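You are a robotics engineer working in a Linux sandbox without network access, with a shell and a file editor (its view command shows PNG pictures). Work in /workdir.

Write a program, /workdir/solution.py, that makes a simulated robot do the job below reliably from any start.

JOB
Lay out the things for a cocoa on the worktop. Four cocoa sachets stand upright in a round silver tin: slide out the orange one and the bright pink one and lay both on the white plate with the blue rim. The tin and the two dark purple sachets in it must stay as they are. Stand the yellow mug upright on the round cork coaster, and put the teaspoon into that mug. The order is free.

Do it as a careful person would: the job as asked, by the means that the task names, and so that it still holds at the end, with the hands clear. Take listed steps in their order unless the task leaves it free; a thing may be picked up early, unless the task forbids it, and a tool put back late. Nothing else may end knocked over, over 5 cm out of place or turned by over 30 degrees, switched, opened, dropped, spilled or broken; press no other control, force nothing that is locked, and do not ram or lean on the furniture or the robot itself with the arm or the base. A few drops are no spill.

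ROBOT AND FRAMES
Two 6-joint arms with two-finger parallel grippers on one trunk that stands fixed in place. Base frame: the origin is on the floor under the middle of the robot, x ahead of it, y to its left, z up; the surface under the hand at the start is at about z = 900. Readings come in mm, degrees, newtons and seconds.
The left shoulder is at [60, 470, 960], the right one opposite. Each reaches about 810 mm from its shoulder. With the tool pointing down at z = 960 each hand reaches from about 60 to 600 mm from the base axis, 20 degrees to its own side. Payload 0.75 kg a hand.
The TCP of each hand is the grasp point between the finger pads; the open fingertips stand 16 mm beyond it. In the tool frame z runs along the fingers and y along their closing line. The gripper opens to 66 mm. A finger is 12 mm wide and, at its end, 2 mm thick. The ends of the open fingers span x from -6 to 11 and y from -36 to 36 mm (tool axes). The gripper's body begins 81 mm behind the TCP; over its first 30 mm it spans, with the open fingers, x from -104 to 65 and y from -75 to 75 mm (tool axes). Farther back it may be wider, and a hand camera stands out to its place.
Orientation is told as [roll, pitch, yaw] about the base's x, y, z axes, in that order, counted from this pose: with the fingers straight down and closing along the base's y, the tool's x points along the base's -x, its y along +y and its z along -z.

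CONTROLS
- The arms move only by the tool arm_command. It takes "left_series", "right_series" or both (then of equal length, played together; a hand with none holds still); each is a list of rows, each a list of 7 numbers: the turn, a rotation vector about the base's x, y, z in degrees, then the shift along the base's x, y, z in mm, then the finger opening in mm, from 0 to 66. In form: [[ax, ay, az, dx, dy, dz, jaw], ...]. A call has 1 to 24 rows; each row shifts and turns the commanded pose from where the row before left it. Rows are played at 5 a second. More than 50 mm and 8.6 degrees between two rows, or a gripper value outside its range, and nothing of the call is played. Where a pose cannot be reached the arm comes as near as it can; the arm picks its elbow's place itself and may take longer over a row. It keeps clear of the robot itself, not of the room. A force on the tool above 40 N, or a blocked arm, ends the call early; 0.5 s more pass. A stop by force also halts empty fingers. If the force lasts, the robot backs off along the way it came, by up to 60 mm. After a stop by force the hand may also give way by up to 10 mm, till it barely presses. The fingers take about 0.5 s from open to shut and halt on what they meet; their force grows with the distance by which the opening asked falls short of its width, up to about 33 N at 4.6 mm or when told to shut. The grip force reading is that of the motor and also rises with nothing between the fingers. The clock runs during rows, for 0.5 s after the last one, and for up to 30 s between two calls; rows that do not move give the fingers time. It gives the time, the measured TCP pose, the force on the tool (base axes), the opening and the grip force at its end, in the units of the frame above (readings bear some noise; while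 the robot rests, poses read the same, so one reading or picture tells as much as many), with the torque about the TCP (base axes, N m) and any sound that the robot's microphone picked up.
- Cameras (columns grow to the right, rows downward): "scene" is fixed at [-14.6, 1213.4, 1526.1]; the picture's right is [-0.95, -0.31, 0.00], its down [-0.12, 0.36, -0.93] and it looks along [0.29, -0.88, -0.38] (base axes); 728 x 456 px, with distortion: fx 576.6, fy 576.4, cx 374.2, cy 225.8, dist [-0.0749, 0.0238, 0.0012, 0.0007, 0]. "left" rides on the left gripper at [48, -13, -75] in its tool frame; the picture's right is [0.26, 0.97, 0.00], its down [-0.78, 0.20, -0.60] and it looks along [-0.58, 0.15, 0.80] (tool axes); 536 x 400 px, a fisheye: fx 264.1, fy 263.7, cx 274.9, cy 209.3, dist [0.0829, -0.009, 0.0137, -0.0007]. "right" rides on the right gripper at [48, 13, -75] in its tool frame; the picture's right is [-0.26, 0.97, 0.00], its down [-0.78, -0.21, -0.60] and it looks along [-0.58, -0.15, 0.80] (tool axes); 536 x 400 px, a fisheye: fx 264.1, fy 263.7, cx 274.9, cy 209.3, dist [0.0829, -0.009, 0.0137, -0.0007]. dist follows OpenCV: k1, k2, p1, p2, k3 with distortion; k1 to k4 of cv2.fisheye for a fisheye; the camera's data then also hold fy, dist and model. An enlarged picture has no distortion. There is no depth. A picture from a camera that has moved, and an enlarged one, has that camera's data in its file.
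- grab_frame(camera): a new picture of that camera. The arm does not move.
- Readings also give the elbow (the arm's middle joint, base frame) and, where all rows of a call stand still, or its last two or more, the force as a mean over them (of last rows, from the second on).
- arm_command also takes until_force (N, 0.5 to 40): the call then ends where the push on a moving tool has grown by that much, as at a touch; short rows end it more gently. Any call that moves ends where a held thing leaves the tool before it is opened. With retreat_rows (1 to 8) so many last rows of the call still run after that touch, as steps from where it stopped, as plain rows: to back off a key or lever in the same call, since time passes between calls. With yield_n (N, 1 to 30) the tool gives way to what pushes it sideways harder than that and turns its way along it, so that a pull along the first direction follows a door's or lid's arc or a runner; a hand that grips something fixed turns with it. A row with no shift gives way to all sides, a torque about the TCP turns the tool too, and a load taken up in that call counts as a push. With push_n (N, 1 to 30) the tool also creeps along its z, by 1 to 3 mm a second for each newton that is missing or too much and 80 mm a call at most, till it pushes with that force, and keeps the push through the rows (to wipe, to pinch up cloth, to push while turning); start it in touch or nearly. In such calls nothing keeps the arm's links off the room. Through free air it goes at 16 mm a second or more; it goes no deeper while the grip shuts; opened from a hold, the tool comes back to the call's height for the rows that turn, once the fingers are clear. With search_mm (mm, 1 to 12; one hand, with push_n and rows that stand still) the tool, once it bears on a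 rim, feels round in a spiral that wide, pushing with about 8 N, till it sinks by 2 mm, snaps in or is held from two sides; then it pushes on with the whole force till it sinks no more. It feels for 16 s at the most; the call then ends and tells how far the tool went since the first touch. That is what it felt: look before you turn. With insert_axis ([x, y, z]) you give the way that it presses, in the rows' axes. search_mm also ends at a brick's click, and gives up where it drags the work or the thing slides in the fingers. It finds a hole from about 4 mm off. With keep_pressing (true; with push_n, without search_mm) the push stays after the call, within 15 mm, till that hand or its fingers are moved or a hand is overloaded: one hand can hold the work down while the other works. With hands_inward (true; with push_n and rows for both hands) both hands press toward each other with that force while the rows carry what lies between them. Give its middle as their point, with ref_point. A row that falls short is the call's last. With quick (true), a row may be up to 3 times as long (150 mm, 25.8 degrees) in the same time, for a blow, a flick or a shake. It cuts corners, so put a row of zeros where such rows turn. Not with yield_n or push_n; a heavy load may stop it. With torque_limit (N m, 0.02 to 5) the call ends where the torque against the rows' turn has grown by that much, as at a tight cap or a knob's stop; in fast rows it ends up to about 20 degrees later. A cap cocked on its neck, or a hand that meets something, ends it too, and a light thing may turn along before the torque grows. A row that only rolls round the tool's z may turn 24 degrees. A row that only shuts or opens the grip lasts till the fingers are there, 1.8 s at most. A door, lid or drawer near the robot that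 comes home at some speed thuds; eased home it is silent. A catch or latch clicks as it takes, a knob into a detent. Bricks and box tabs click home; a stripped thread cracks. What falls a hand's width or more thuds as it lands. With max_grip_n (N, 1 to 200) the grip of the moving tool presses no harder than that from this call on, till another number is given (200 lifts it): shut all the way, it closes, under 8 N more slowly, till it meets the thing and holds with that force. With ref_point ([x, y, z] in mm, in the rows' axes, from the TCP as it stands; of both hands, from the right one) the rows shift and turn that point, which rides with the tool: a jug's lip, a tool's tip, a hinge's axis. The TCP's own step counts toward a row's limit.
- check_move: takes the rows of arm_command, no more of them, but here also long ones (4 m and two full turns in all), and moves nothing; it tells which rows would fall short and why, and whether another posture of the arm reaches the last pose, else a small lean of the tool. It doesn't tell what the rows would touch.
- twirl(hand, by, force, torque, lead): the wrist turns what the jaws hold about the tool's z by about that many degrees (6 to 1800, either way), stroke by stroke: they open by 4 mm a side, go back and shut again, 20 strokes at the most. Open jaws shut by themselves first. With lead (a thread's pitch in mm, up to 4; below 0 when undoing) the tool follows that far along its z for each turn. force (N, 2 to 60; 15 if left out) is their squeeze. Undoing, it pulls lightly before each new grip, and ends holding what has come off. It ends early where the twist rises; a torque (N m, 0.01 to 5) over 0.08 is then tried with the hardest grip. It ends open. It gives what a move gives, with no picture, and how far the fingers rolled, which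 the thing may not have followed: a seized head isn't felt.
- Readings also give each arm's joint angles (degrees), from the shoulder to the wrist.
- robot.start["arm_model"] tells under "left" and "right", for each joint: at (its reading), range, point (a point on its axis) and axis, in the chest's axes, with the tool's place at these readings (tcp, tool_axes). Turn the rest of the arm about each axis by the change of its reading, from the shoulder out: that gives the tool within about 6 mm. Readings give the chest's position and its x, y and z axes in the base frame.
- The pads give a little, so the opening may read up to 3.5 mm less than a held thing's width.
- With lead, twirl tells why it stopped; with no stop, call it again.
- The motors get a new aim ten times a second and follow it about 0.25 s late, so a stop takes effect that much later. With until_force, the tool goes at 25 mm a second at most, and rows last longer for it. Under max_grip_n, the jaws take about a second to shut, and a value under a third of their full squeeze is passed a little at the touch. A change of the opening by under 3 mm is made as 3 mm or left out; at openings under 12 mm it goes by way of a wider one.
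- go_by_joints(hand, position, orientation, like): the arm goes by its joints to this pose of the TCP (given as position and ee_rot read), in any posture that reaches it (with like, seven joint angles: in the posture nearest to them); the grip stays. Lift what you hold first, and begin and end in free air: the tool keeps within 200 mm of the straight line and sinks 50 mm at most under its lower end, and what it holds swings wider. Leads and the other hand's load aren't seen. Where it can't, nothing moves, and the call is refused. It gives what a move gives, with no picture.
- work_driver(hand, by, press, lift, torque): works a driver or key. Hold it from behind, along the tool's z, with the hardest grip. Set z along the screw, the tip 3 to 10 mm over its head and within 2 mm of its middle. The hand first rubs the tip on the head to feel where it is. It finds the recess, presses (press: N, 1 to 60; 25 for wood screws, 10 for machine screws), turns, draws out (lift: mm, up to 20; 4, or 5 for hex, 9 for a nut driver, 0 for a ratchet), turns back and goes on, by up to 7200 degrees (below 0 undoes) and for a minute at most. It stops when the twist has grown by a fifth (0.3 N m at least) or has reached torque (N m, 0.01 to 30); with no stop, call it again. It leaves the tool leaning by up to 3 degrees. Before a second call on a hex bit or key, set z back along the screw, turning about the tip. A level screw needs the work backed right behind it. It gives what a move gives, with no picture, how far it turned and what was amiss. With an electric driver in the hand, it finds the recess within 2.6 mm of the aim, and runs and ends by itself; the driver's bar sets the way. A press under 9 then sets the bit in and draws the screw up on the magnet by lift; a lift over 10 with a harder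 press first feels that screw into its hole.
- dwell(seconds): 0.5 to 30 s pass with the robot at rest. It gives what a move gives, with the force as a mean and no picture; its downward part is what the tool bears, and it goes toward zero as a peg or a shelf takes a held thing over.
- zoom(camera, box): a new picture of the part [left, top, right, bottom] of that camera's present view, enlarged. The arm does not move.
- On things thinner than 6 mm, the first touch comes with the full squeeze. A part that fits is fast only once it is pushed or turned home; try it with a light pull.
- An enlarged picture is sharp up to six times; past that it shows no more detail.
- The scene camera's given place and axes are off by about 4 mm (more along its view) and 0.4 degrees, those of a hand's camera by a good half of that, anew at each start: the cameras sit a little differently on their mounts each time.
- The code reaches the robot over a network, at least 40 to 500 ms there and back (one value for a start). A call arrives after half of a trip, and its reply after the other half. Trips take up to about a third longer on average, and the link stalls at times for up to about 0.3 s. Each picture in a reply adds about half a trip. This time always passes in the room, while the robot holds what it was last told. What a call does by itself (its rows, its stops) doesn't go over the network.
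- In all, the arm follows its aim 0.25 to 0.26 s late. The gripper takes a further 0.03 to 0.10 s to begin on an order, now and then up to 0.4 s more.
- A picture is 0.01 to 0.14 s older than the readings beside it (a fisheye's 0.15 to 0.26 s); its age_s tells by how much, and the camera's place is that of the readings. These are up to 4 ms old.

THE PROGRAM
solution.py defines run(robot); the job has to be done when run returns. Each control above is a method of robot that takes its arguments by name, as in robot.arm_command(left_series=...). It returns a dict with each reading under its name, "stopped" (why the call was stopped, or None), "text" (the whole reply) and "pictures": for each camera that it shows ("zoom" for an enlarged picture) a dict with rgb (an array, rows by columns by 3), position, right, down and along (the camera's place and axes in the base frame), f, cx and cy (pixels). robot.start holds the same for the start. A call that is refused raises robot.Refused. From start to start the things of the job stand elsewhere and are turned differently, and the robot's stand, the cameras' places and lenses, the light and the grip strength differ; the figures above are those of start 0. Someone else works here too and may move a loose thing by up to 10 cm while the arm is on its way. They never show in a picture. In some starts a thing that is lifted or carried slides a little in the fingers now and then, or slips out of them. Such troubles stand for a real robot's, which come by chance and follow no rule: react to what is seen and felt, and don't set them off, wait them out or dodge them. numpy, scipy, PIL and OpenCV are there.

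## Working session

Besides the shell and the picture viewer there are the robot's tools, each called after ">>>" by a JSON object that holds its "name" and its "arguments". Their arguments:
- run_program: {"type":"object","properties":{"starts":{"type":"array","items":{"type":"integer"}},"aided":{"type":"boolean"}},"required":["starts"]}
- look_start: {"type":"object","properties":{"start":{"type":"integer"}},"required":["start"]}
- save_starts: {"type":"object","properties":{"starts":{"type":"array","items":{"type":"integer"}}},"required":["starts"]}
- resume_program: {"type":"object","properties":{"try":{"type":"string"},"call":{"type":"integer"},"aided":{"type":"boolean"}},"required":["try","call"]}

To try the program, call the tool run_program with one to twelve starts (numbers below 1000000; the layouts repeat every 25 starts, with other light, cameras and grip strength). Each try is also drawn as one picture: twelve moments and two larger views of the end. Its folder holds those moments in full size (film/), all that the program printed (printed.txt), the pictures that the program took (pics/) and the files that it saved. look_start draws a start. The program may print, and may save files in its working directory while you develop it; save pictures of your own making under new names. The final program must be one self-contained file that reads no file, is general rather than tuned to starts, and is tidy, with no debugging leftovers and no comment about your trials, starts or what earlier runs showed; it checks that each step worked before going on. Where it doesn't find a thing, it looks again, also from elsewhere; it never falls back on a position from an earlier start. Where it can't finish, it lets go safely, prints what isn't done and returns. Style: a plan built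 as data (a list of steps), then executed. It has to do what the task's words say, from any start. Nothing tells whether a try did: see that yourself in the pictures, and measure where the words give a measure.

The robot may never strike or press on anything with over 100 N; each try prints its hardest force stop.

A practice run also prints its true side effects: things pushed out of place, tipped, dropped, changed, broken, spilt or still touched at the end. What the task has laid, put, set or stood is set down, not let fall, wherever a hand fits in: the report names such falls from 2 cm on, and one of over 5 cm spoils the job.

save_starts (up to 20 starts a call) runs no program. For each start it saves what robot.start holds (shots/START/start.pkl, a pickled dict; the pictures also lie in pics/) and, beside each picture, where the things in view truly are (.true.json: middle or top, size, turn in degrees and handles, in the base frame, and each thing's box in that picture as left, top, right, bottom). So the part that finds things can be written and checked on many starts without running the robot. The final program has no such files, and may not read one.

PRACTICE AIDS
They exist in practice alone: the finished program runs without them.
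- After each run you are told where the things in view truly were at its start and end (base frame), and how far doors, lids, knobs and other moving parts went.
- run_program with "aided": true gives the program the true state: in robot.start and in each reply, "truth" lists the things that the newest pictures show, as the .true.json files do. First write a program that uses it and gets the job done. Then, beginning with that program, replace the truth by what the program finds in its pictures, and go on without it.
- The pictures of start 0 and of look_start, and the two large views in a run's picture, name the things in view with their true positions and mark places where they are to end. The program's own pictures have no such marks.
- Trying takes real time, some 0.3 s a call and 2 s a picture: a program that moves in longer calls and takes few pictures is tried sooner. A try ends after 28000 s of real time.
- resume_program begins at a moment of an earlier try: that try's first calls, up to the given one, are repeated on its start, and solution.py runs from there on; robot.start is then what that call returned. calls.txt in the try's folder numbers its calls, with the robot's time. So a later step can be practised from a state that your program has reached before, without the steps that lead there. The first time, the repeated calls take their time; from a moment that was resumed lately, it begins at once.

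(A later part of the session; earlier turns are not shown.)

```bash
cd /workdir && cat src/b_sight.py src/c_find.py
```

```text
# ---------------------------------------------------------------------------------------- pictures

def hue_near(hue, middle, width, fringe):
    return ramp(np.abs((hue - middle + 180) % 360 - 180), width + fringe, width)


CUES = {    # how much a pixel looks like something, from its hue, saturation and value
    "cork": lambda h, s, v: hue_near(h, 33, 8, 5) * ramp(s, 0.08, 0.36) * ramp(s, 0.85, 0.75) * ramp(v, 0.4, 0.55),
    "blue": lambda h, s, v: hue_near(h, 205, 20, 15) * ramp(s, 0.05, 0.4) * ramp(v, 0.25, 0.4),
    "yellow": lambda h, s, v: hue_near(h, 53, 12, 6) * ramp(s, 0.14, 0.42) * ramp(v, 0.2, 0.35),
    "orange": lambda h, s, v: hue_near(h, 32, 14, 6) * ramp(s, 0.44, 0.64) * ramp(v, 0.35, 0.75),
    "pink": lambda h, s, v: hue_near(h, 319, 17, 7) * ramp(s, 0.1, 0.28) * ramp(v, 0.35, 0.75),
    "purple": lambda h, s, v: hue_near(h, 280, 14, 8) * ramp(s, 0.25, 0.5) * ramp(v, 0.22, 0.5),
    "not yellow": lambda h, s, v: 1 - CUES["yellow"](h, s, v),
    "contents": lambda h, s, v: np.maximum(ramp(v, 0.6, 0.25), hue_near(h, 330, 65, 5) * ramp(s, 0.25, 0.6)),
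    "pale": lambda h, s, v: ramp(v * (1 - s), 0.3, 0.5),
    "dark": lambda h, s, v: ramp(v, 0.62, 0.45),
    "light": lambda h, s, v: np.minimum(v, 1),
    "shade": lambda h, s, v: np.log(v * (1 - s / 2) + 0.15),
}


class Sight:
    """One picture of a hand's camera, with the worktop taken as white."""

    def __init__(self, arm, picture):
        self.arm, self.joints, self.opening, self.lens = arm, arm.joints, arm.opening, picture
        self.camera = arm.camera_at(self.joints)
        rgb = cv2.GaussianBlur(picture["rgb"].astype(np.float32), (0, 0), 0.7)
        pixels = rgb[::4, ::4].reshape(-1, 3)
        peak = pixels.max(1)
        grey = (pixels.min(1) > 0.78 * peak) & (peak > 0.55 * np.percentile(peak, 95)) & (peak < 252)
        self.rgb = rgb / (np.median(pixels[grey], 0) if grey.sum() > 50 else np.float32(200))
        self.hsv = cv2.split(cv2.cvtColor(self.rgb, cv2.COLOR_RGB2HSV))
        self.cues, self.seen = {"open": self.unhidden()}, {}

    def unhidden(self):
        """1 where the picture shows the room, 0 on the fingers and at the border."""
        fingers = sum(self.silhouette(self.camera @ inverse(self.arm.mount), points)
                      for points in finger_points(self.opening)).clip(0, 1)
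        dark = np.uint8(self.hsv[2] < 0.5)
        hidden = cv2.dilate(cv2.dilate(fingers, np.ones((21, 21))) & dark, np.ones((7, 7)))
        return np.pad(np.float32(1 - hidden[3:-3, 3:-3]), 3)

    def silhouette(self, pose, points):
        """1 where the picture shows the convex body that these points span."""
        outline = cv2.convexHull(self.pixels(self.local(place(pose, points))).astype(np.int32))
        return cv2.fillConvexPoly(np.zeros(self.rgb.shape[:2], np.uint8), outline, 1)

    def pixels(self, local):
        lens = self.lens
        off_axis = np.hypot(local[..., 0], local[..., 1]) + 1e-9
        angle = np.minimum(np.arctan2(off_axis, local[..., 2]), 1.6)
        k1, k2, k3, k4 = lens["dist"]
        square = angle * angle
        scale = angle * (1 + square * (k1 + square * (k2 + square * (k3 + square * k4)))) / off_axis
        return np.float32(local[..., :2] * scale[..., None] * (lens["f"], lens["fy"]) + (lens["cx"], lens["cy"]))

    def local(self, points):
        return (points - origin(self.camera)) @ self.camera[:3, :3]

    def cue(self, name):
        if name not in self.cues:
            self.cues[name] = np.float32(CUES[name](*self.hsv))
        return self.cues[name]

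    def sample(self, points, *names):
        """The named cues where the picture shows these points of the room."""
        pixels = self.pixels(self.local(points)).reshape(-1, points.shape[-2], 2)
        return [np.concatenate([cv2.remap(self.cue(name), part, None, cv2.INTER_LINEAR)
                                for part in np.split(pixels, range(30000, len(pixels), 30000))]
                               ).reshape(points.shape[:-1]) for name in names]


# The three edges of a fingertip that its camera sees: a point, their direction, and outward from it.
FINGER_EDGES = (((-1.7, 0, 16.2), (-9, 2.5, -25), (-1, -0.5, 0)),
                ((0.3, 0, 16.2), (5.5, 0, 0), (0, -1, 0)),
                ((7.7, 2.9, 16.2), (5.2, 10.2, -25), (1, 0, 1)))


def find_mount(arm, sights):
    """Shift the camera on its mount till the fingertips are where the pictures show them."""
    def score(steps, blur):
        total, eye = 0, origin(arm.mount) + steps[:, None]
        for sight in sights:
            for side in ([1, -1, 1], [1, 1, 1]):
                for start, run, outward in np.multiply(FINGER_EDGES, side):
                    rays = start + [0, side[1] * sight.opening / 2, 0] + np.linspace(0.1, 1, 8)[:, None] * run - eye
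                    normal = unit(np.cross(run, rays))
                    normal *= blur * np.sign(normal @ outward)[..., None]
                    outer, inner = (cv2.remap(sight.cue("light"), sight.pixels(points @ arm.mount[:3, :3]), None,
                                              cv2.INTER_LINEAR) for points in (rays + normal, rays - normal))
                    total = total + (outer - inner).sum(1)
        return total

    for blur, spread in ((1.5, 2.5), (0.35, 0.9)):
        arm.mount[:3, 3] += climb(partial(score, blur=blur), [spread] * 3, rounds=8)


# A ring: its cue, whether that lies inside (+1) or outside (-1) of it, its radius and height, the widest
# angle from above at which it can be measured, and a second cue that has to show inside it: its name,
# from what share of the radius on, and how strongly.
Ring = namedtuple("Ring", "cue side radius height slant proof")
RINGS = {
    "mug": Ring("yellow", -1, 32.4, 87, 48, ("not yellow", 0.5, 0.4)),
    "coaster": Ring("cork", 1, 49.5, 3, 55, ("not yellow", 0.9, 0.4)),
    "plate": Ring("blue", -1, 84.3, 15, 55, ("pale", 0.3, 0.2)),
    "tin": Ring("contents", 1, 38.8, 115, 50, ("purple", 0.3, 0.08)),
}


def steepest_drop(profiles):
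    """Along each row: where the values fall fastest, and by how much they fall there."""
    slope = -ndimage.gaussian_filter1d(profiles, 2, axis=1, order=1, mode="nearest")
    row, last = np.arange(len(profiles)), profiles.shape[1] - 1
    at = np.clip(slope.argmax(1), 1, last - 1)
    before, peak, after = (slope[row, at + k] for k in (-1, 0, 1))
    finer = np.clip(0.5 * (before - after) / np.minimum(before - 2 * peak + after, -1e-9), -1, 1)
    drop = profiles[row, np.maximum(at - 6, 0)] - profiles[row, np.minimum(at + 6, last)]
    return at + finer, np.where((at > 2) & (at < last - 2), drop, 0)


def ring_guesses(sight, ring, height):
    """The likeliest middles of a ring, by a Hough transform of the picture laid flat at its height."""
    plane = lattice(np.arange(170, 640, 2.5), np.arange(-480, 640, 2.5), [height])[:, :, 0]
    cue, visible = sight.sample(plane, ring.cue, "open")
    cue = cv2.dilate(cue, np.ones((3, 3))) * visible
    reach = int(ring.radius / 2.5) + 8
    inward = ring.side * (ring.radius - 2.5 * np.hypot(*np.mgrid[-reach:reach + 1, -reach:reach + 1]))
    on, off = (np.exp(-0.5 * ((inward - middle) / 2.5) ** 2) for middle in (3, -9))
    votes = cv2.filter2D(cue, -1, on / on.sum() - off / off.sum(), borderType=cv2.BORDER_CONSTANT)
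    votes[unit(origin(sight.camera) - plane)[..., 2] < np.cos(np.radians(ring.slant))] = 0
    for _ in range(3):
        if votes.max() < 0.2:
            return
        middle = plane.reshape(-1, 3)[votes.argmax()]
        votes[length(plane - middle) < 25] = 0
        yield middle


def trace_ring(sight, ring, middle):
    """The middle of the ring near this one, and the points on its edge that agree with a slight ellipse."""
    spokes = circle(96)
    x, y = spokes[:, 0], spokes[:, 1]
    basis, stiffness = np.c_[np.ones(96), x, y, x * x - y * y, 2 * x * y], np.diag([0.01, 0.01, 0.01, 0.5, 0.5])
    radius = np.full(96, ring.radius)
    for width in (8, 4):
        offsets = np.linspace(-width, width, 41) * ring.side
        cue, visible = sight.sample(middle + (radius[:, None] + offsets)[..., None] * spokes[:, None], ring.cue, "open")
        at, drop = steepest_drop(cue)
        found, good = radius + np.interp(at, np.arange(41), offsets), (drop > 0.35) & (visible.min(1) > 0.5)
        weight = good * 1.0
        for _ in range(8):
            shape = np.linalg.solve(basis.T * weight @ basis + stiffness, basis.T * weight @ (found - ring.radius))
            radius = ring.radius + basis @ shape
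            weight = good / (1 + ((found - radius) / 0.7) ** 2)
    good &= (np.abs(found - radius) < 1.2) & (np.abs(shape[[0, 3, 4]]).max() < 0.13 * ring.radius)
    return middle + [shape[1], shape[2], 0], (middle + found[:, None] * spokes)[good]


def find_ring(sight, ring):
    """The middle of a ring and points on it, or None."""
    best, height = None, WORKTOP + ring.height
    if origin(sight.camera)[2] < height + 45:
        return None
    cue, core, least = ring.proof
    for guess in ring_guesses(sight, ring, height):
        middle, points = trace_ring(sight, ring, guess)
        inner = middle + (points - middle)[:, None] * np.linspace(core, 0.95, 8)[:, None]
        if len(points) > (36 if best is None else len(best[1])) and sight.sample(inner, cue)[0].mean() > least:
            best = middle, points
    return best


def ring_has_left(sight, ring, middle, tolerance):
    """Whether the picture shows enough of a ring's place to tell that the ring is not there."""
    radii = ring.radius + ring.side * np.linspace(-tolerance - 2, tolerance + 2, 15)
    cue, visible = sight.sample(middle + circle(48)[:, None] * radii[:, None], ring.cue, "open")
    edge = (np.maximum.accumulate(cue, 1) - cue).max(1) > 0.25
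    shown = visible.min(1) > 0.5
    return shown.sum() >= 10 and edge[shown].mean() < 0.6


def find_front_edge(sight):
    """Points on the worktop's front edge: a thin brown line with the pale top behind it."""
    plane = lattice(np.arange(200, 330), np.arange(-330, 620, 10), [WORKTOP])[:, :, 0].swapaxes(0, 1)
    sight.cues["blueness"] = ramp(sight.rgb[..., 2], 0.35, 0.85)
    sight.cues["warmth"] = sight.rgb[..., 0] - sight.rgb[..., 2]
    pale, warmth, visible = sight.sample(plane, "blueness", "warmth", "open")
    slope = ndimage.gaussian_filter1d(pale, 1.5, axis=1, order=1)
    peaks = ((slope == ndimage.maximum_filter1d(slope, 3)) & (slope > 0.08)
             & (ndimage.maximum_filter1d(warmth, 6, origin=1) > 0.12)
             & (ndimage.minimum_filter1d(visible, 11, mode="constant") > 0.5)
             & (unit(origin(sight.camera) - plane)[..., 2] > 0.5))
    before, peak, after = (np.roll(slope, k, 1)[peaks] for k in (1, 0, -1))
    points = plane[peaks]
    points[:, 0] += 0.5 * (before - after) / np.minimum(before - 2 * peak + after, -1e-9)
    if len(points) < 12:
        return None
    skew, anchor = combinations(np.arange(-0.12, 0.12, 0.005), np.arange(len(points)))
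    offset = points - points[anchor.astype(int), None]
    on_line = np.abs(offset[..., 0] - skew[:, None] * offset[..., 1]) < 1.2
    points = points[on_line[on_line.sum(1).argmax()]]
    return points if len(points) >= 12 else None


# --------------------------------------------------------------------------------------- landmarks

Landmark = namedtuple("Landmark", "kind place")     # place: [x, y, z], kept up to date in place
Tracing = namedtuple("Tracing", "sight landmark rays")


class Atlas:
    """Adjusts the landmarks' places and the arms' errors together, so that all pictures agree."""

    def __init__(self, arms):
        self.arms, self.tracings = arms, []
        self.front = Landmark("front", np.array([260.0, 0.0, WORKTOP]))     # its x, and its skew in mm a metre
        self.landmarks = [self.front]

    def trace(self, sight, landmark, points):
        picks = np.unique(np.linspace(0, len(points) - 1, 20).astype(int))
        self.tracings.append(Tracing(sight, landmark, unit(sight.local(points[picks]))))

    def take_in(self, sight, edge, rings):
        """Add the front edge and the rings of one picture. Gives the landmarks that they belong to."""
        seen = {kind: Landmark(kind, middle) for kind, (middle, _) in rings.items()}
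        for kind, (_, points) in rings.items():
            self.trace(sight, seen[kind], points)
        if edge is not None:
            self.trace(sight, self.front, edge)
        known = list(self.landmarks)
        self.landmarks += seen.values()
        doubt = self.adjust()
        for kind, new in list(seen.items()):
            twins = [(self.mismatch(doubt, old, new), number) for number, old in enumerate(known)
                     if old.kind == kind and old.place[2] == new.place[2]]
            if twins and min(twins)[0] < 3.5:
                seen[kind] = old = known[min(twins)[1]]
                self.tracings = [t._replace(landmark=old) if t.landmark is new else t for t in self.tracings]
        self.landmarks = known + [mark for mark in seen.values() if all(mark is not old for old in known)]
        self.adjust()
        return seen

    def number(self, landmark):
        return next(number for number, other in enumerate(self.landmarks) if other is landmark)

    def mismatch(self, doubt, one, other):
        """By how many standard deviations two landmarks differ in place."""
        picker = np.kron(np.eye(len(self.landmarks))[[self.number(one)]]
                         - np.eye(len(self.landmarks))[[self.number(other)]], np.eye(2))
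        offset = (one.place - other.place)[:2]
        return np.sqrt(offset @ np.linalg.solve(picker @ doubt @ picker.T + 1.2 ** 2 * np.eye(2), offset))

    def adjust(self):
        """Least squares over all tracings. Gives the covariance of the landmarks' places."""
        count = 2 * len(self.landmarks)
        if not self.tracings:
            return np.eye(count)
        owner = np.repeat(np.arange(len(self.tracings)), [len(t.rays) for t in self.tracings])
        rays = np.concatenate([t.rays for t in self.tracings])
        joints = np.array([t.sight.joints for t in self.tracings])
        by_first = np.array([t.sight.arm is self.arms[0] for t in self.tracings])[:, None, None]
        mark = np.array([self.number(t.landmark) for t in self.tracings])[owner]
        radius = np.array([RINGS[m.kind].radius if m.kind in RINGS else 0 for m in self.landmarks])[mark]
        height = np.array([m.place[2] for m in self.landmarks])[mark]
        places = np.concatenate([m.place[:2] for m in self.landmarks])
        prior = np.r_[260, 0, places[2:], np.zeros(30)]
        spread = np.r_[40, 4, np.full(count - 2, 200), Arm.ERROR_SPREAD, Arm.ERROR_SPREAD]

        def misfit(values):
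            self.arms[0].error, self.arms[1].error = np.split(values[count:].copy(), 2)
            camera = np.where(by_first, *(arm.camera_at(joints) for arm in self.arms))[owner]
            ray = np.einsum("nij,nj->ni", camera[:, :3, :3], rays)
            reach = (height - camera[:, 2, 3]) / ray[:, 2]
            hit = camera[:, :2, 3] + reach[:, None] * ray[:, :2]
            offset = hit - values[:count].reshape(-1, 2)[mark]
            normal = np.where((mark == 0)[:, None], [1, 0], unit(offset))
            miss = np.where(mark == 0, offset[:, 0] - values[1] * hit[:, 1] / 1000, length(offset) - radius)
            pixels = 264 * miss / reach * ray[:, 2] / np.hypot((ray[:, :2] * normal).sum(1), ray[:, 2])
            softened = pixels / (1 + np.abs(pixels) / 1.5) ** 0.5
            return np.r_[softened / 0.8, (values - prior) / spread]

        fit = optimize.least_squares(misfit, np.r_[places, self.arms[0].error, self.arms[1].error],
                                     x_scale=np.minimum(spread, 5), ftol=1e-4, max_nfev=15)
        self.arms[0].error, self.arms[1].error = np.split(fit.x[count:], 2)
        for landmark, values in zip(self.landmarks, fit.x[:count].reshape(-1, 2)):
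            landmark.place[:2] = values
        return inverse(fit.jac.T @ fit.jac)[:count, :count]


# ----------------------------------------------------------------------- sachets, spoon and handle

def sachet_length(name):
    return SACHET_LENGTH[name.split()[0]]


def is_standing(sachet):
    return sachet[2, 2] > 0.7


def sachet_points(name):
    return lattice((-12, 12), (-5, 5), np.linspace(0, -sachet_length(name), 8)).reshape(-1, 3)


def sachet_edges(extent, rounding):
    """Samples on the edges of a sachet's top part: points, the way to the next, and the two faces."""
    half = np.array([SACHET_WIDTH, SACHET_THICKNESS, extent]) / 2
    core, axes, samples = half - rounding, np.eye(3), []
    for axis, count in enumerate((6, 3, 12)):
        run = axes[axis] * 2 * core[axis] / count
        for one, other in zip(*combinations((-1, 1), (-1, 1))):
            faces = one * axes[axis - 1], other * axes[axis - 2]
            middle = core * sum(faces) - half * axes[2]
            if sum(faces)[2] >= 0 or extent > 100:
                samples += [(middle + (k - (count - 1) / 2) * run, run, *faces) for k in range(count)]
    return np.swapaxes(samples, 0, 1)


def sachet_match(name, extent, poses, sights, blur, rounding=2.0):
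    """For how many mm the outline of a sachet's top part follows the edge of its colour."""
    points, run, one, other = sachet_edges(extent, rounding)
    colour, total = name.split()[0], 0
    for sight in sights:
        rays = unit(points - origin(inverse(poses) @ sight.camera)[:, None])
        across = np.cross(run, rays)
        on_outline = (rays * one).sum(-1) * (rays * other).sum(-1) < 0
        outward = unit(across) * np.sign((across * (one + other)).sum(-1))[..., None]
        (inner, _), (outer, visible) = (
            sight.sample(place(poses, points + outward * (rounding + side)), colour, "open") for side in (-blur, blur))
        total = total + (on_outline * length(across) * visible * (inner - outer)).sum(1)
        end, visible = sight.sample(place(poses, np.linspace([-9, 0, -1], [9, 0, -1], 5)), colour, "open")
        total = total - 25 * (visible * ramp(end, 0.6, 0.2)).mean(1)
    return total / len(sights)


def fit_sachet(name, extent, pose, sights, spread, strain):
    """The pose near this one that matches the pictures best, and how well it does."""
    for blur, scale in ((2.2, 1.0), (0.9, 0.4)):
        def score(steps):
            poses = pose @ nudge(steps)
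            return sachet_match(name, extent, poses, sights, blur) - strain(poses)
        pose = pose @ nudge(climb(score, scale * np.array(spread), rounds=9, count=160))
    return pose, sachet_match(name, extent, pose[None], sights, 1.8)[0]


def find_standing(name, tin, sights, taken=()):
    """The sachet of this colour among those standing in the tin, or None."""
    size, extent = sachet_length(name), 30
    x, y, heading = combinations(np.arange(-36, 37, 3), np.arange(-36, 37, 3), range(0, 180, 20))
    upright = (shift(tin[0] + x, tin[1] + y, TIN_FLOOR + size) @ rz(heading))[np.hypot(x, y) < 38]
    bearing, lean, skew, heading = combinations(range(0, 360, 8), (10, 19, 28), (-20, 0, 20), range(0, 180, 45))
    on_rim = (shift(*tin) @ rz(bearing) @ shift(TIN_RADIUS - 9) @ rz(skew) @ ry(lean) @ rz(heading)
              @ shift(z=size - (TIN_TOP - TIN_FLOOR) / np.cos(np.radians(lean))))
    poses = np.concatenate([upright, on_rim])
    for other in taken:
        poses = poses[length(origin(poses) - origin(other)) > 20]

    def strain(poses):
        foot = origin(poses @ shift(z=-size))
        lean = np.minimum(length(poses[:, :2, 2]), 0.15)
        return (((foot[:, 2] - TIN_FLOOR) / (3.0 if "purple" in name else 0.7)) ** 2 + 30 * lean
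                + np.maximum(length(foot[:, :2] - tin[:2]) - 34, 0) ** 2)

    pose = poses[(sachet_match(name, extent, poses, sights, 2.5) - strain(poses)).argmax()]
    pose, match = fit_sachet(name, extent, pose, sights, (2.5, 2.5, 2, 4, 4, 12), strain)
    return pose if match > 12 else None


def find_lying(name, sight, room):
    """The sachet of this colour lying on the worktop or the plate, or None."""
    plane = lattice(np.arange(room.front, room.back + 60, 2), np.arange(-450, 620, 2), [WORKTOP + 14])[:, :, 0]
    cue, visible = sight.sample(plane, name, "open")
    coloured = (cue * visible > 0.35) & room.in_view(sight, plane)
    labels, count = ndimage.label(ndimage.binary_closing(coloured, iterations=3))
    if not count:
        return None
    patch = plane[labels == np.bincount(labels.ravel())[1:].argmax() + 1]
    if len(patch) < 200:
        return None
    middle, along = patch.mean(0), np.linalg.eigh(np.cov(patch[:, :2].T))[1][:, 1]
    size = sachet_length(name)
    ends = np.array([middle + side * size / 2 * np.r_[along, 0] for side in (-1, 1)])
    found = []
    for roll, half in ((90, SACHET_THICKNESS / 2), (0, SACHET_WIDTH / 2)):
        def strain(poses):
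            spine = place(poses, np.linspace(0, -size, 8)[:, None] * [0, 0, 1])
            rest = (spine[..., 2] - room.ground(spine)).min(1) - half
            return (rest / 2.5) ** 2 + 150 * poses[:, 2, 0 if roll else 1] ** 2
        pose = (shift(middle[0], middle[1], room.ground(ends).mean() + half) @ rz(angle_of(along[1], along[0]))
                @ ry(90) @ rz(roll) @ shift(z=size / 2))
        found.append(fit_sachet(name, size, pose, [sight], (4, 4, 8, 2.5, 2.5, 3), strain))
    pose, match = max(found, key=lambda each: each[1])
    return pose if match > 70 else None


def spoon_outline():
    """Points on the outline of a spoon whose handle ends at the origin, and the outward directions."""
    x, side = combinations(np.linspace(3, 90, 26), (-1, 1))
    bowl = circle(30)[np.r_[0:14, 17:30]]
    points = np.r_[np.c_[x, side * spoon_width(x) / 2, np.full(52, 2)],
                   [[0, y, 2] for y in (-4, 0, 4)],
                   bowl * [20, 13.6, 0] + [114, 0, 7]]
    return points, unit(np.r_[np.c_[0.05 + 0 * x, side, 0 * x], [[-1, 0, 0]] * 3, bowl * [13.6, 20, 0]])


def spoon_width(from_end):
    return 14.6 - 0.098 * from_end


def spoon_match(poses, sight, blur, part=(-1, SPOON_LENGTH + 1)):
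    """How much of a spoon's outline in these poses lies on steps or lines of brightness (0 to 1)."""
    points, outward = spoon_outline()
    chosen = (points[:, 0] > part[0]) & (points[:, 0] < part[1])
    (inner, _), (middle, _), (outer, visible) = (
        sight.sample(place(poses, (points + side * outward)[chosen]), "shade", "open") for side in (-blur, 0, blur))
    contrast = np.abs(inner - outer) + np.abs(middle - (inner + outer) / 2)
    return (visible * contrast / (contrast + 0.12) + (1 - visible) * 0.3).mean(-1)


def fit_spoon(pose, sight, spread, pivot=70):
    for blur, scale in ((2.0, 1.0), (1.0, 0.4)):
        def moved(steps):
            return pose @ shift(pivot) @ nudge(steps) @ shift(-pivot)
        pose = moved(climb(lambda steps: spoon_match(moved(steps), sight, blur), scale * np.array(spread), rounds=9))
    return pose


def find_spoon(sight, room):
    """The spoon lying on the worktop and how surely it is one (0 to 1), or None."""
    cell, reach = 1.5, 54
    plane = lattice(np.arange(room.front - 20, room.back + 30, cell), np.arange(-330, 480, cell), [WORKTOP + 4])[:, :, 0]
    shade, pale, visible = sight.sample(plane, "shade", "pale", "open")
    usable = (visible > 0.9) & room.in_view(sight, plane) & (plane[..., 0] > room.front + 2)
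    along_x, along_y = np.gradient(shade)
    steepness = along_x ** 2 + along_y ** 2
    edges = [cv2.GaussianBlur(np.float32(usable * part / (steepness + 0.025 ** 2)), (0, 0), 0.9)
             for part in (along_x ** 2 - along_y ** 2, 2 * along_x * along_y)]
    calm = np.where(usable, pale * ramp(cv2.blur(steepness, (3, 3)), 0.05 ** 2, 0.02 ** 2), 0.6)
    edges, calm = np.pad(edges, ((0, 0), (reach, reach), (reach, reach))), np.pad(np.float32(calm), reach)
    points, outward = spoon_outline()
    in_bowl, on_left = points[:, 0] > 92, points[:, 1] > 0
    points = points - [SPOON_LENGTH / 2, 0, 0]

    def gather(image, offsets, weights):
        return sum(np.float32(weight / len(offsets)) * image[i:i + len(plane), j:j + plane.shape[1]]
                   for (i, j, _), weight in zip(np.rint(offsets / cell).astype(int) + reach, weights))

    best, pose = 0.0, None
    for heading in range(0, 360, 3):
        outline, around = place(rz(heading), points), place(rz(heading), (points + 9 * outward)[::3])
        doubled = np.radians(2 * (angle_of(outward[:, 1], outward[:, 0]) + heading))
        parts = [np.maximum(gather(edges[0], outline[part], np.cos(doubled[part]))
                            + gather(edges[1], outline[part], np.sin(doubled[part])), 0)
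                 for part in (in_bowl & on_left, in_bowl & ~on_left, ~in_bowl & on_left, ~in_bowl & ~on_left)]
        votes = np.sqrt(np.sqrt(np.prod(parts, 0))) * gather(calm, around, np.ones(len(around))) ** 2
        if votes.max() > best:
            best, (x, y, _) = votes.max(), plane.reshape(-1, 3)[votes.argmax()]
            pose = shift(x, y, WORKTOP) @ rz(heading) @ shift(-SPOON_LENGTH / 2)
    return (fit_spoon(pose, sight, (2, 2, 0, 0, 0, 2)), best) if best > 0.05 else None


def find_handle(mug, sights):
    """The heading of the mug's handle, or None."""
    headings = np.arange(0, 360, 3)
    loop = np.array([(46, -16), (55, -17), (64, -21), (70, -30), (72, -40), (68, -52), (58, -62)])
    total, seen = 0, 0
    for sight in sights:
        (on, visible), (left, _), (right, _) = (
            sight.sample(mug + place(rz(headings), np.insert(loop, 1, side, 1)), "yellow", "open")
            for side in (0, -11, 11))
        total, seen = total + (visible * (on - (left + right) / 2)).sum(1), seen + visible.sum(1)
    share = ndimage.gaussian_filter1d(total / (seen + 2), 1, mode="wrap")
    return float(headings[share.argmax()]) if share.max() > 0.2 else None


def sachet_has_left(sight, name, pose):
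    """Whether the picture shows something else where the sachet's top part should be."""
    extent = 16 if is_standing(pose) else sachet_length(name)
    cue, visible = sight.sample(place(pose, lattice((-6, 0, 6), [0], np.linspace(-3, 3 - extent, 8)).reshape(-1, 3)),
                                name, "open")
    return visible.sum() > 8 and ((cue > 0.2) * visible).sum() < 0.6 * visible.sum()


def find_fryer_handle(sights):
    """The middle of the dark upright grip that juts out over the worktop, or None."""
    middles = lattice(np.arange(400, 510, 5), np.arange(-300, 560, 5), [WORKTOP]).reshape(-1, 1, 3)
    bar = lattice([0], (-6, 6), np.linspace(45, 115, 5)).reshape(-1, 3)
    shares = []
    for offset in ((0, 0, 0), (-36, 0, 0), (-12, 36, 0), (-12, -36, 0)):
        dark, visible = np.transpose([sight.sample(middles + bar + offset, "dark", "open") for sight in sights], (1, 2, 0, 3))
        shares.append(((dark * visible).sum((1, 2)) + 3) / (visible.sum((1, 2)) + 6))
    score = 2 * shares[0] - 1 - np.mean(shares[1:], 0)
    return middles[score.argmax(), 0], score
```

```bash
cd /workdir && cat src/d_room.py src/e_plan.py
```

```text
# ---------------------------------------------------------------------------------------- the room

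def cylinder_gap(points, middle, radius, top):
    beside, above = length(points[..., :2] - middle[:2]) - radius, points[..., 2] - top
    return np.hypot(np.maximum(beside, 0), np.maximum(above, 0)) + np.minimum(np.maximum(beside, above), 0)


def box_gap(points, pose, low, high):
    local = (points - origin(pose)) @ pose[:3, :3]
    outside = np.maximum(np.asarray(low) - local, local - np.asarray(high))
    return length(np.maximum(outside, 0)) + np.minimum(outside.max(-1), 0)


class Room:
    """What is known of the things on the worktop, and how much room they leave to the hands."""

    CELL = 8.0
    GRID = lattice(np.arange(330, 620, CELL), np.arange(-440, 640, CELL), np.arange(WORKTOP + 16, WORKTOP + 230, CELL))

    def __init__(self, arms):
        self.arms, self.atlas = arms, Atlas(arms)
        self.sights, self.untouched = [], 0
        self.marks = {}         # the newest landmark of each round thing
        self.handle = None      # heading of the mug's handle
        self.sachets = {}       # poses of their top ends, z along them and x across their width
        self.spoon = None       # pose of the handle's end, x toward the bowl
        self.clutter = np.full(self.GRID.shape[:3], 200.0)

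    def at(self, kind):
        if kind not in self.marks:
            raise Trouble(f"the {kind} was not found")
        return self.marks[kind].place.copy()

    def take_in(self, sight):
        """Learn what a picture tells of the round things and of the arm that took it."""
        rings = {}
        for kind, ring in RINGS.items():
            if found := find_ring(sight, ring):
                rings[kind] = found
            if found and kind == "mug":     # in the shade its colour is much like the cork's
                sight.cue("cork")[sight.silhouette(shift(*found[0]), cylinder(MUG_RADIUS, 70)) > 0] = 0
        coaster = rings["coaster"][0] if "coaster" in rings else self.at("coaster") if "coaster" in self.marks else None
        if "mug" in rings and coaster is not None and length((rings["mug"][0] - coaster)[:2]) < 55:
            rings["mug"][0][2] += COASTER_HEIGHT
        sight.seen = self.atlas.take_in(sight, find_front_edge(sight), rings)
        self.marks.update(sight.seen)
        self.sights.append(sight)
        for each in self.sights:
            each.camera = each.arm.camera_at(each.joints)
        if "mug" in sight.seen:
            self.handle = find_handle(self.at("mug"), self.showing("mug"))

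    def showing(self, kind):
        """The last pictures of a round thing in its present place."""
        return [sight for sight in self.sights[self.untouched:] if sight.seen.get(kind) is self.marks[kind]][-3:]

    def touched(self):
        """Note that the pictures so far may no longer show things as they are."""
        self.untouched = len(self.sights)

    def map_clutter(self):
        """Distances to the dark appliances: to the cells that every picture shows as dark."""
        dark, clear = np.zeros((2,) + self.GRID.shape[:3])
        for sight in self.sights:
            sight.cues.setdefault("dim", np.float32(cv2.erode(sight.hsv[2], np.ones((3, 3))) < 0.42))
            dim, visible = sight.sample(self.GRID, "dim", "open")
            dark, clear = dark + (visible > 0.9) * (dim > 0.5), clear + (visible > 0.9) * (dim <= 0.5)
        solid = (dark >= 3) & (clear <= dark // 5)
        solid &= (self.GRID[..., 2] < TIN_TOP + 40) | (self.GRID[..., 0] > self.back)
        if "tin" in self.marks:
            solid &= cylinder_gap(self.GRID, self.at("tin"), TIN_RADIUS + 15, np.inf) > 0
        if solid.any():
            self.clutter = ndimage.distance_transform_edt(~solid, self.CELL) - self.CELL / 2

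    @property
    def front(self):
        return self.atlas.front.place[0]

    @property
    def back(self):
        return self.front + FREE_DEPTH

    def in_view(self, sight, points):
        """Whether the camera looks down on these points, with neither the tin nor the mug before them."""
        line = origin(sight.camera) - points
        free = unit(line)[..., 2] > 0.55
        for kind, radius, above in (("tin", TIN_RADIUS + 4, 32), ("mug", MUG_RADIUS + 4, 2)):
            if kind in self.marks:
                offset, run = (self.at(kind) - points)[..., :2], line[..., :2]
                share = np.clip((offset * run).sum(-1) / (length(run) ** 2 + 1e-9),
                                0, (self.at(kind)[2] + above - points[..., 2]) / line[..., 2])
                free &= length(offset - share[..., None] * run) > radius
        return free

    def ground(self, points):
        """Height of the worktop, or of the plate, under these points."""
        if "plate" not in self.marks:
            return np.full(points.shape[:-1], WORKTOP)
        return WORKTOP + np.interp(length(points[..., :2] - self.at("plate")[:2]), *PLATE_PROFILE)

    def gap(self, points, ignore=()):
        """Distance from these points to the nearest thing that stands on the worktop."""
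        cell = np.moveaxis((points - self.GRID[0, 0, 0]) / self.CELL, -1, 0)
        beyond = length(points - np.clip(points, self.GRID[0, 0, 0], self.GRID[-1, -1, -1]))
        gaps = [np.hypot(beyond, ndimage.map_coordinates(self.clutter, cell, order=1, mode="nearest"))]
        if "back" not in ignore:
            gaps.append(self.back - points[..., 0])
        if "tin" in self.marks and "tin" not in ignore:
            gaps.append(cylinder_gap(points, self.at("tin"), TIN_RADIUS, TIN_TOP + 32 * ("tops" not in ignore)))
        half = np.array([SACHET_WIDTH, SACHET_THICKNESS]) / 2
        gaps += [box_gap(points, pose, np.r_[-half, -sachet_length(name)], np.r_[half, 0])
                 for name, pose in self.sachets.items()
                 if name not in ignore and ("tops" in ignore or not is_standing(pose))]
        if "mug" in self.marks and "mug" not in ignore:
            gaps.append(cylinder_gap(points, self.at("mug"), MUG_RADIUS, self.at("mug")[2] + 1))
        if "mug" in self.marks and self.handle is not None and "handle" not in ignore:
            gaps.append(box_gap(points, shift(*self.at("mug")) @ rz(self.handle), (30, -8, -70), (MUG_HANDLE, 8, -10)))
        return np.min(gaps, 0)

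    def robot_gap(self, arm, points):
        """Distance from these points to the trunk, the shoulders and the other arm, which waits at home."""
        other = next(each for each in self.arms if each is not arm)
        elbow, wrist, tool = map(origin, other.links(other.home))
        balls = [(middle, 110) for middle in np.linspace(tool, wrist, 5)[1:4]]
        balls += [(middle, 50) for middle in np.linspace(wrist, elbow, 5)]
        return np.min([length(points - middle) - radius for middle, radius in balls]
                      + [cylinder_gap(points, np.zeros(3), 90, np.inf)]
                      + [cylinder_gap(points, origin(each.shoulder), 70, 1020) for each in self.arms], 0)

    def clearance(self, arm, joints, jaw, ignore=(), fine=False):
        """The room left round the arm in these postures. If fine, the fingers may come close to things."""
        tool = arm.tool_at(joints)
        fingers = finger_points(jaw).reshape(-1, 3)
        shape = np.concatenate([fingers, HAND_BODY] + ([] if fine else [arm.load]))
        is_finger = np.arange(len(shape)) < len(fingers)
        points = place(tool, shape)
        floor = np.where(fine & is_finger & (shape[:, 2] > -5), np.inf, points[..., 2] - self.ground(points))
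        room = np.minimum(self.gap(points, ignore), floor) * np.where(fine & is_finger, 4, 1)
        elbow, wrist = map(origin, arm.links(joints)[:2])
        forearm = np.moveaxis(np.linspace(wrist, elbow, 4), 0, -2)
        return np.min([room.min(-1), self.robot_gap(arm, points[..., ::3, :]).min(-1),
                       np.minimum(self.gap(forearm), forearm[..., 2] - WORKTOP).min(-1) - 45], 0)

    def rate(self, arm, poses, jaw, ignore=(), fine=True, least=8.0):
        """The cost of each row of poses (way, stage, 4, 4): infinite if out of reach or cramped."""
        joints = arm.joints_for(poses)
        spare = arm.spare(joints).min(-1)
        cost = np.where(spare > 0, (np.maximum(14 - spare, 0) / 8) ** 2, np.inf)
        reachable = np.flatnonzero(spare > 0)
        for part in np.split(reachable, range(400, len(reachable), 400)) if len(reachable) else ():
            room = self.clearance(arm, joints[part], jaw, ignore, fine).min(-1)
            cost[part] += np.where(room > least, (np.maximum(least + 22 - room, 0) / 11) ** 2, np.inf)
        return cost

    def route(self, arm, goal):
        """Postures that lead the arm to the goal, clear of everything, by as short a way as can be."""
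        def detours(joints):
            pose = arm.tool_at(joints)
            homeward = unit((origin(arm.shoulder) - origin(pose)) * [1, 1, 0])
            back, up = combinations((0, 60, 130), (0, 50, 110, 190))
            postures = arm.joints_for(shift(*(back[:, None] * homeward + up[:, None] * [0, 0, 1]).T) @ pose)[1:]
            return np.concatenate([[joints], postures[arm.spare(postures) > -5]])

        def leg(start, end, count):
            start, end = np.broadcast_arrays(start, end)
            room = self.clearance(arm, np.linspace(start, end, count), max(arm.jaw, arm.opening)).min(0)
            return room, length((end - start) * [1, 1, 1, 0.5, 0.5, 0.3])

        first, last = detours(arm.joints), detours(goal)
        (out, out_way), (into, into_way) = leg(arm.joints, first, 8), leg(last, goal, 8)
        middle, middle_way = leg(first[:, None], last, 18)
        rooms, enough = (out[:, None], middle, into), (min(out[0], 30), 35, min(into[0], 30))
        lack = sum(np.maximum(wanted - room, 0) for room, wanted in zip(rooms, enough))
        i, j = np.unravel_index((out_way[:, None] + middle_way + into_way + 6 * lack).argmin(), middle.shape)
        if min(out[i], middle[i, j], into[j]) < min(out[0] - 2, into[0] - 2, 10):
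            raise Trouble(f"no free way for the {arm.name} arm")
        return first[i], last[j], goal


# ---------------------------------------------------------------------------------------- planning

# A thing to be carried: points on it, the poses in which it rests on the worktop, and the grip it bears.
Thing = namedtuple("Thing", "name points rests force")
MUG = Thing("mug", np.r_[cylinder(MUG_RADIUS, 80), lattice([MUG_HANDLE], (-7, 7), (-25, -55)).reshape(-1, 3)],
            shift(z=[RINGS["mug"].height]), 200)
SPOON = Thing("spoon", lattice(np.linspace(0, SPOON_LENGTH, 7), (-8, 8), [4]).reshape(-1, 3),
              shift([-SPOON_LENGTH / 2]), 200)
MUG_LIFT = 20.0


def sachet_thing(name):
    rests = shift(z=[5, 12, 5, 12]) @ ry(90) @ rz([90, 0, 270, 180]) @ shift(z=sachet_length(name) / 2)
    return Thing(f"{name} sachet", sachet_points(name), rests, 12)


# A way to take hold of a thing: the tool's pose in the thing's frame and in the room, the opening
# before and the width to be felt after closing, and what the hand may come close to.
Grasp = namedtuple("Grasp", "arm thing local pose jaw width ignore")


def cheapest(cost, what):
    if not np.isfinite(np.min(cost, initial=np.inf)):
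        raise Trouble(f"no way to {what}")
    return np.argmin(cost)


def tip_at(inset):
    """From a point between the pads, this far from the fingers' ends, to the tool."""
    return shift(-FINGERTIP[0], 0, inset - FINGERTIP[2])


def raised(pose, height):
    return shift(z=height) @ pose


def ready(pose, share=1.0):
    """Where the hand stops to look before it goes in, and where it draws back to."""
    return raised(pose, 30 * share) @ shift(z=-50 * share)


def approach_cost(room, arm, poses, jaw, ignore=()):
    stages = np.stack([ready(poses, share) for share in (0.6, 0.3, 0.12, 0)], 1)
    cost = room.rate(arm, stages, jaw, ignore)
    usable = np.isfinite(cost)
    cost[usable] += room.rate(arm, ready(poses[usable])[:, None], OPEN, fine=False, least=5) / 4
    return cost


def effort(arm, poses):
    return np.nan_to_num(length(arm.joints_for(poses) - arm.joints)) / 150


def drawn_out(sachet, share=1.0):
    """The shift that slides a sachet out of the tin along its own length."""
    return shift(*sachet[:3, 2] * share * (TIN_TOP - TIN_FLOOR + 18) / sachet[2, 2])


def grasp_standing(room, arm, name):
    """Pinch the top of a sachet in the tin, slanting, so that the hand can later lay it flat."""
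    sachet = room.sachets[name]
    quarter, skew, tilt, roll, inset, depth = combinations(
        range(4), (-20, 0, 20), range(35, 66, 5), (0, 180), (3, 5, 8), (9, 12))
    local = shift(z=-depth) @ pointing(90 * quarter + skew, tilt, roll) @ tip_at(inset)
    poses, ignore = sachet @ local, ("tops", name)
    width = np.where(quarter % 2, SACHET_WIDTH, SACHET_THICKNESS)
    jaw = width + 10 + np.abs(skew) / 4
    cost = (((tilt - 53) / 9) ** 2 + (roll == 0) * 2 + np.abs(skew) / 4 + (8 - inset) / 3 + (12 - depth) / 4
            + 6 * (width < SACHET_WIDTH) + effort(arm, ready(poses))
            + room.rate(arm, (drawn_out(sachet) @ poses)[:, None], OPEN, fine=False))
    for opening in np.unique(jaw):
        part = (jaw == opening) & np.isfinite(cost)
        cost[part] += approach_cost(room, arm, poses[part], opening, ignore)
    best = cheapest(cost, f"take the {name} sachet from the tin")
    return Grasp(arm, sachet_thing(name), local[best], poses[best], jaw[best], width[best], ignore)


def grasp_lying(room, name):
    """Pinch a lying sachet from above, near its middle."""
    sachet, size = room.sachets[name], sachet_length(name)
    flat = abs(sachet[2, 1]) > abs(sachet[2, 0])
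    along, tilt, roll = combinations((0, -20, 20, -45, 45), range(-45, 46, 15), (0, 180))
    spots = origin(sachet @ shift(z=along - size / 2))
    poses = shift(*spots.T) @ pointing(angle_of(sachet[1, 2], sachet[0, 2]), tilt, roll) @ tip_at(0)
    lowest = place(poses, finger_points(0).reshape(-1, 3))[..., 2].min(1)
    poses = raised(poses, np.maximum(spots[:, 2] - (4 if flat else 9), room.ground(spots) - 2) - lowest)
    width = SACHET_WIDTH if flat else SACHET_THICKNESS
    cost = np.array([approach_cost(room, arm, poses, width + 14, (name,)) + (along / 20) ** 2 + (tilt / 30) ** 2
                     + effort(arm, poses) + 20 * (arm.name == "right") for arm in room.arms])
    hand, best = np.unravel_index(cheapest(cost, f"pick the {name} sachet up"), cost.shape)
    return Grasp(room.arms[hand], sachet_thing(name), inverse(sachet) @ poses[best], poses[best], width + 14, width,
                 (name,))


def sachet_laying(room, grasp, name):
    """The tool's pose that lays a held sachet beside the plate's middle, clear of the other one."""
    plate, size = room.at("plate"), sachet_length(name)
    other = next((pose for pose in room.sachets.values() if not is_standing(pose)), None)
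    parallel = 0 if other is None else angle_of(other[1, 2], other[0, 2])
    heading, aside, edge, pitch = combinations(
        parallel + np.arange(0, 360, 15), (-42, -32, -21, 21, 32, 42),
        (0, 180, *range(45, 136, 15), *range(-135, -44, 15)), (0, 5, 10))
    sachets = (shift(plate[0], plate[1]) @ rz(heading) @ shift(y=aside) @ ry(90 - pitch) @ rz(90 + edge)
               @ shift(z=size / 2))
    points = place(sachets, grasp.thing.points)
    ground = room.ground(points)
    across = room.gap(np.dstack([points[..., :2], ground + 6])).min(1) < 7
    poses = raised(sachets, (ground - points[..., 2]).max(1) + 12 * across) @ grasp.local
    cost = ((np.abs(aside) - 21) / 5 + (pitch / 4) ** 2 + 8 * np.sin(np.radians(edge)) ** 8 + 30 * across
            + effort(grasp.arm, poses))
    usable = poses[:, 2, 2] < -0.3
    cost[~usable] = np.inf
    cost[usable] += approach_cost(room, grasp.arm, poses[usable], grasp.jaw)
    return poses[cheapest(cost, f"lay the {name} sachet on the plate")]


def mug_frame(room):
    """The middle of the mug's rim, with x toward the handle."""
    if room.handle is None:
        raise Trouble("the mug's handle was not seen")
    return shift(*room.at("mug")) @ rz(room.handle)


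def mug_ways(room):
    """Low ways of the mug to the coaster, turning it and bowing aside by various amounts, and their costs."""
    twist, bow = combinations(range(-120, 121, 20), (-45, 0, 45))
    start, share = origin(mug_frame(room)), np.linspace(0, 1, 7)
    end = np.r_[room.at("coaster")[:2], WORKTOP + COASTER_HEIGHT + RINGS["mug"].height]
    middles = start + share[:, None] * (end - start)
    aside = np.outer(bow, np.sin(np.pi * share))[..., None] * unit(np.cross([0, 0, 1], end - start))
    ways = shift(*np.moveaxis(middles + aside, -1, 0)) @ rz(room.handle + np.outer(twist, share))
    ways[..., 2, 3] = end[2] - COASTER_HEIGHT + MUG_LIFT
    gaps = room.gap(place(ways, MUG.points), ("mug", "handle", "spoon", "back"))[:, 1:].min((1, 2))
    cost = np.where(gaps > -4, (np.maximum(28 - gaps, 0) / 7) ** 2 + (twist / 70) ** 2 + np.abs(bow) / 30, np.inf)
    return np.concatenate([ways, raised(ways[:, -1:], COASTER_HEIGHT - MUG_LIFT)], 1), cost


def carrying_cost(room, arm, poses, jaw):
    stages = np.concatenate([poses[:, ::2], poses[:, -1:], ready(poses[:, -1:])], 1)
    return room.rate(arm, stages, jaw, ("mug", "handle", "spoon"))


def grasp_mug(room):
    """A grasp on the mug's wall, one finger inside, with which it can be carried to the coaster."""
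    ways, way_cost = mug_ways(room)
    around, tilt, roll = combinations(range(60, 301, 15), range(-40, 41, 10), (0, 180))
    local = rz(around) @ shift(MUG_RADIUS - MUG_WALL, 0, -13) @ ry(-MUG_TAPER) @ pointing(90, tilt, roll) @ tip_at(10)
    poses, jaw, ignore, options = mug_frame(room) @ local, 30, ("mug",), []
    for arm in room.arms:
        cost = (tilt / 22) ** 2 + np.abs(np.sin(np.radians(around))) + effort(arm, poses)
        cost += approach_cost(room, arm, poses, jaw, ignore)
        for k in np.argsort(cost)[:60]:
            if cost[k] < min((option[0] for option in options), default=np.inf):
                total = cost[k] + (way_cost + carrying_cost(room, arm, ways @ local[k], jaw)).min()
                options.append((total, Grasp(arm, MUG, local[k], poses[k], jaw, MUG_WALL, ignore)))
    return options[cheapest([option[0] for option in options], "carry the mug")][1]


def spoon_insertions(room, arm, local):
    """Poses of the tool that hang a held spoon into the mug, bowl first, and their costs."""
    heading, lean, drop = combinations(range(0, 360, 15), (-16, -8, 0, 8, 16), (3, 10))
    poses = (shift(*room.at("mug")) @ rz(heading) @ shift(z=-30) @ ry(90 + lean)
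             @ shift(-SPOON_LENGTH + 53 - drop, 0, -3) @ local)
    stages = np.stack([poses, raised(poses, 50), raised(poses, 108), ready(poses)], 1)
    return poses, room.rate(arm, stages, 24) + (lean / 10) ** 2 + (drop - 3) / 3


def spoon_pinches(from_end, tilt, roll):
    """Poses of the tool in the spoon's frame with the fingers' lowest corners on the worktop."""
    local = pointing(0, tilt, roll)
    tips = place(local, finger_points(0, (0,)).reshape(-1, 3))
    weight = np.exp(-(tips[..., 2] - tips[..., 2].min(1, keepdims=True)))
    return shift(from_end - (tips[..., 0] * weight).sum(1) / weight.sum(1), 0, -tips[..., 2].min(1)) @ local


def free_places(room, thing, ignore=()):
    """Poses in which a thing can rest on the bare worktop, and how awkward it would be to go on from each."""
    x, y, heading = combinations(np.arange(room.front + 28, room.back - 50, 22), range(-320, 440, 30), range(0, 360, 15))
    places = ((shift(x, y, WORKTOP) @ rz(heading))[heading % (15 if thing is SPOON else 45) == 0, None]
              @ thing.rests).reshape(-1, 4, 4)
    points = place(places, thing.points)
    gaps = [room.gap(points, ignore), points[..., 0] - room.front]
    gaps += [length((points - room.at(kind))[..., :2]) - RINGS[kind].radius - 10
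             for kind in ("plate", "coaster") if kind in room.marks]
    places = places[np.min(gaps, (0, 2)) > 15]
    if thing is not SPOON:
        return places, np.abs(places[:, 1, 3] - (-100 if thing is MUG else 150)) / 20
    pinch = spoon_pinches([26], [24], [0])[0]
    cost = np.min([approach_cost(room, arm, places @ pinch, 26) + spoon_insertions(room, arm, pinch)[1].min()
                   for arm in room.arms], 0).clip(0, 30) + 2 * ramp(places[:, 0, 3] - room.front, 45, 15)
    best = np.argsort(cost)[:250]
    return places[best], cost[best]


def setting_down_cost(room, grasp, places):
    poses = places @ grasp.local
    way = length(grasp.arm.joints_for(poses) - grasp.arm.joints_for(grasp.pose))
    return approach_cost(room, grasp.arm, poses, grasp.jaw, grasp.ignore) + np.nan_to_num(way) / 60


def grasp_spoon(room):
    """A pinch on the spoon's handle from which it can be hung into the mug, or else be laid more handily."""
    from_end, tilt, roll = combinations((10, 18, 26, 36, 55, 75), range(-40, 56, 8), (0, 180))
    local, jaw = spoon_pinches(from_end, tilt, roll), 26
    poses = room.spoon @ local
    pick_cost = np.array([approach_cost(room, arm, poses, jaw) + effort(arm, poses) for arm in room.arms])

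    def best(cost, further_cost):
        least, chosen = np.inf, None
        for hand, k in np.transpose(np.unravel_index(np.argsort(cost, None)[:50], cost.shape)):
            if cost[hand, k] < least:
                grasp = Grasp(room.arms[hand], SPOON, local[k], poses[k], jaw, spoon_width(from_end[k]), ())
                total = cost[hand, k] + np.min(further_cost(grasp), initial=np.inf)
                least, chosen = (total, grasp) if total < least else (least, chosen)
        return chosen

    liking = ((from_end - 24) / 12) ** 2 + ((tilt - 24) / 16) ** 2 + 2 * (roll > 0)
    grasp = best(pick_cost + np.where((from_end < 40) & (tilt >= 0), liking, np.inf),
                 lambda grasp: spoon_insertions(room, grasp.arm, grasp.local)[1])
    if grasp is None:
        places, awkward = free_places(room, SPOON)
        grasp = best(pick_cost + ((from_end - 55) / 25) ** 2 + (tilt / 25) ** 2,
                     lambda grasp: awkward + setting_down_cost(room, grasp, places))
    if grasp is None:
        raise Trouble("no way to pick the spoon up")
    return grasp
```

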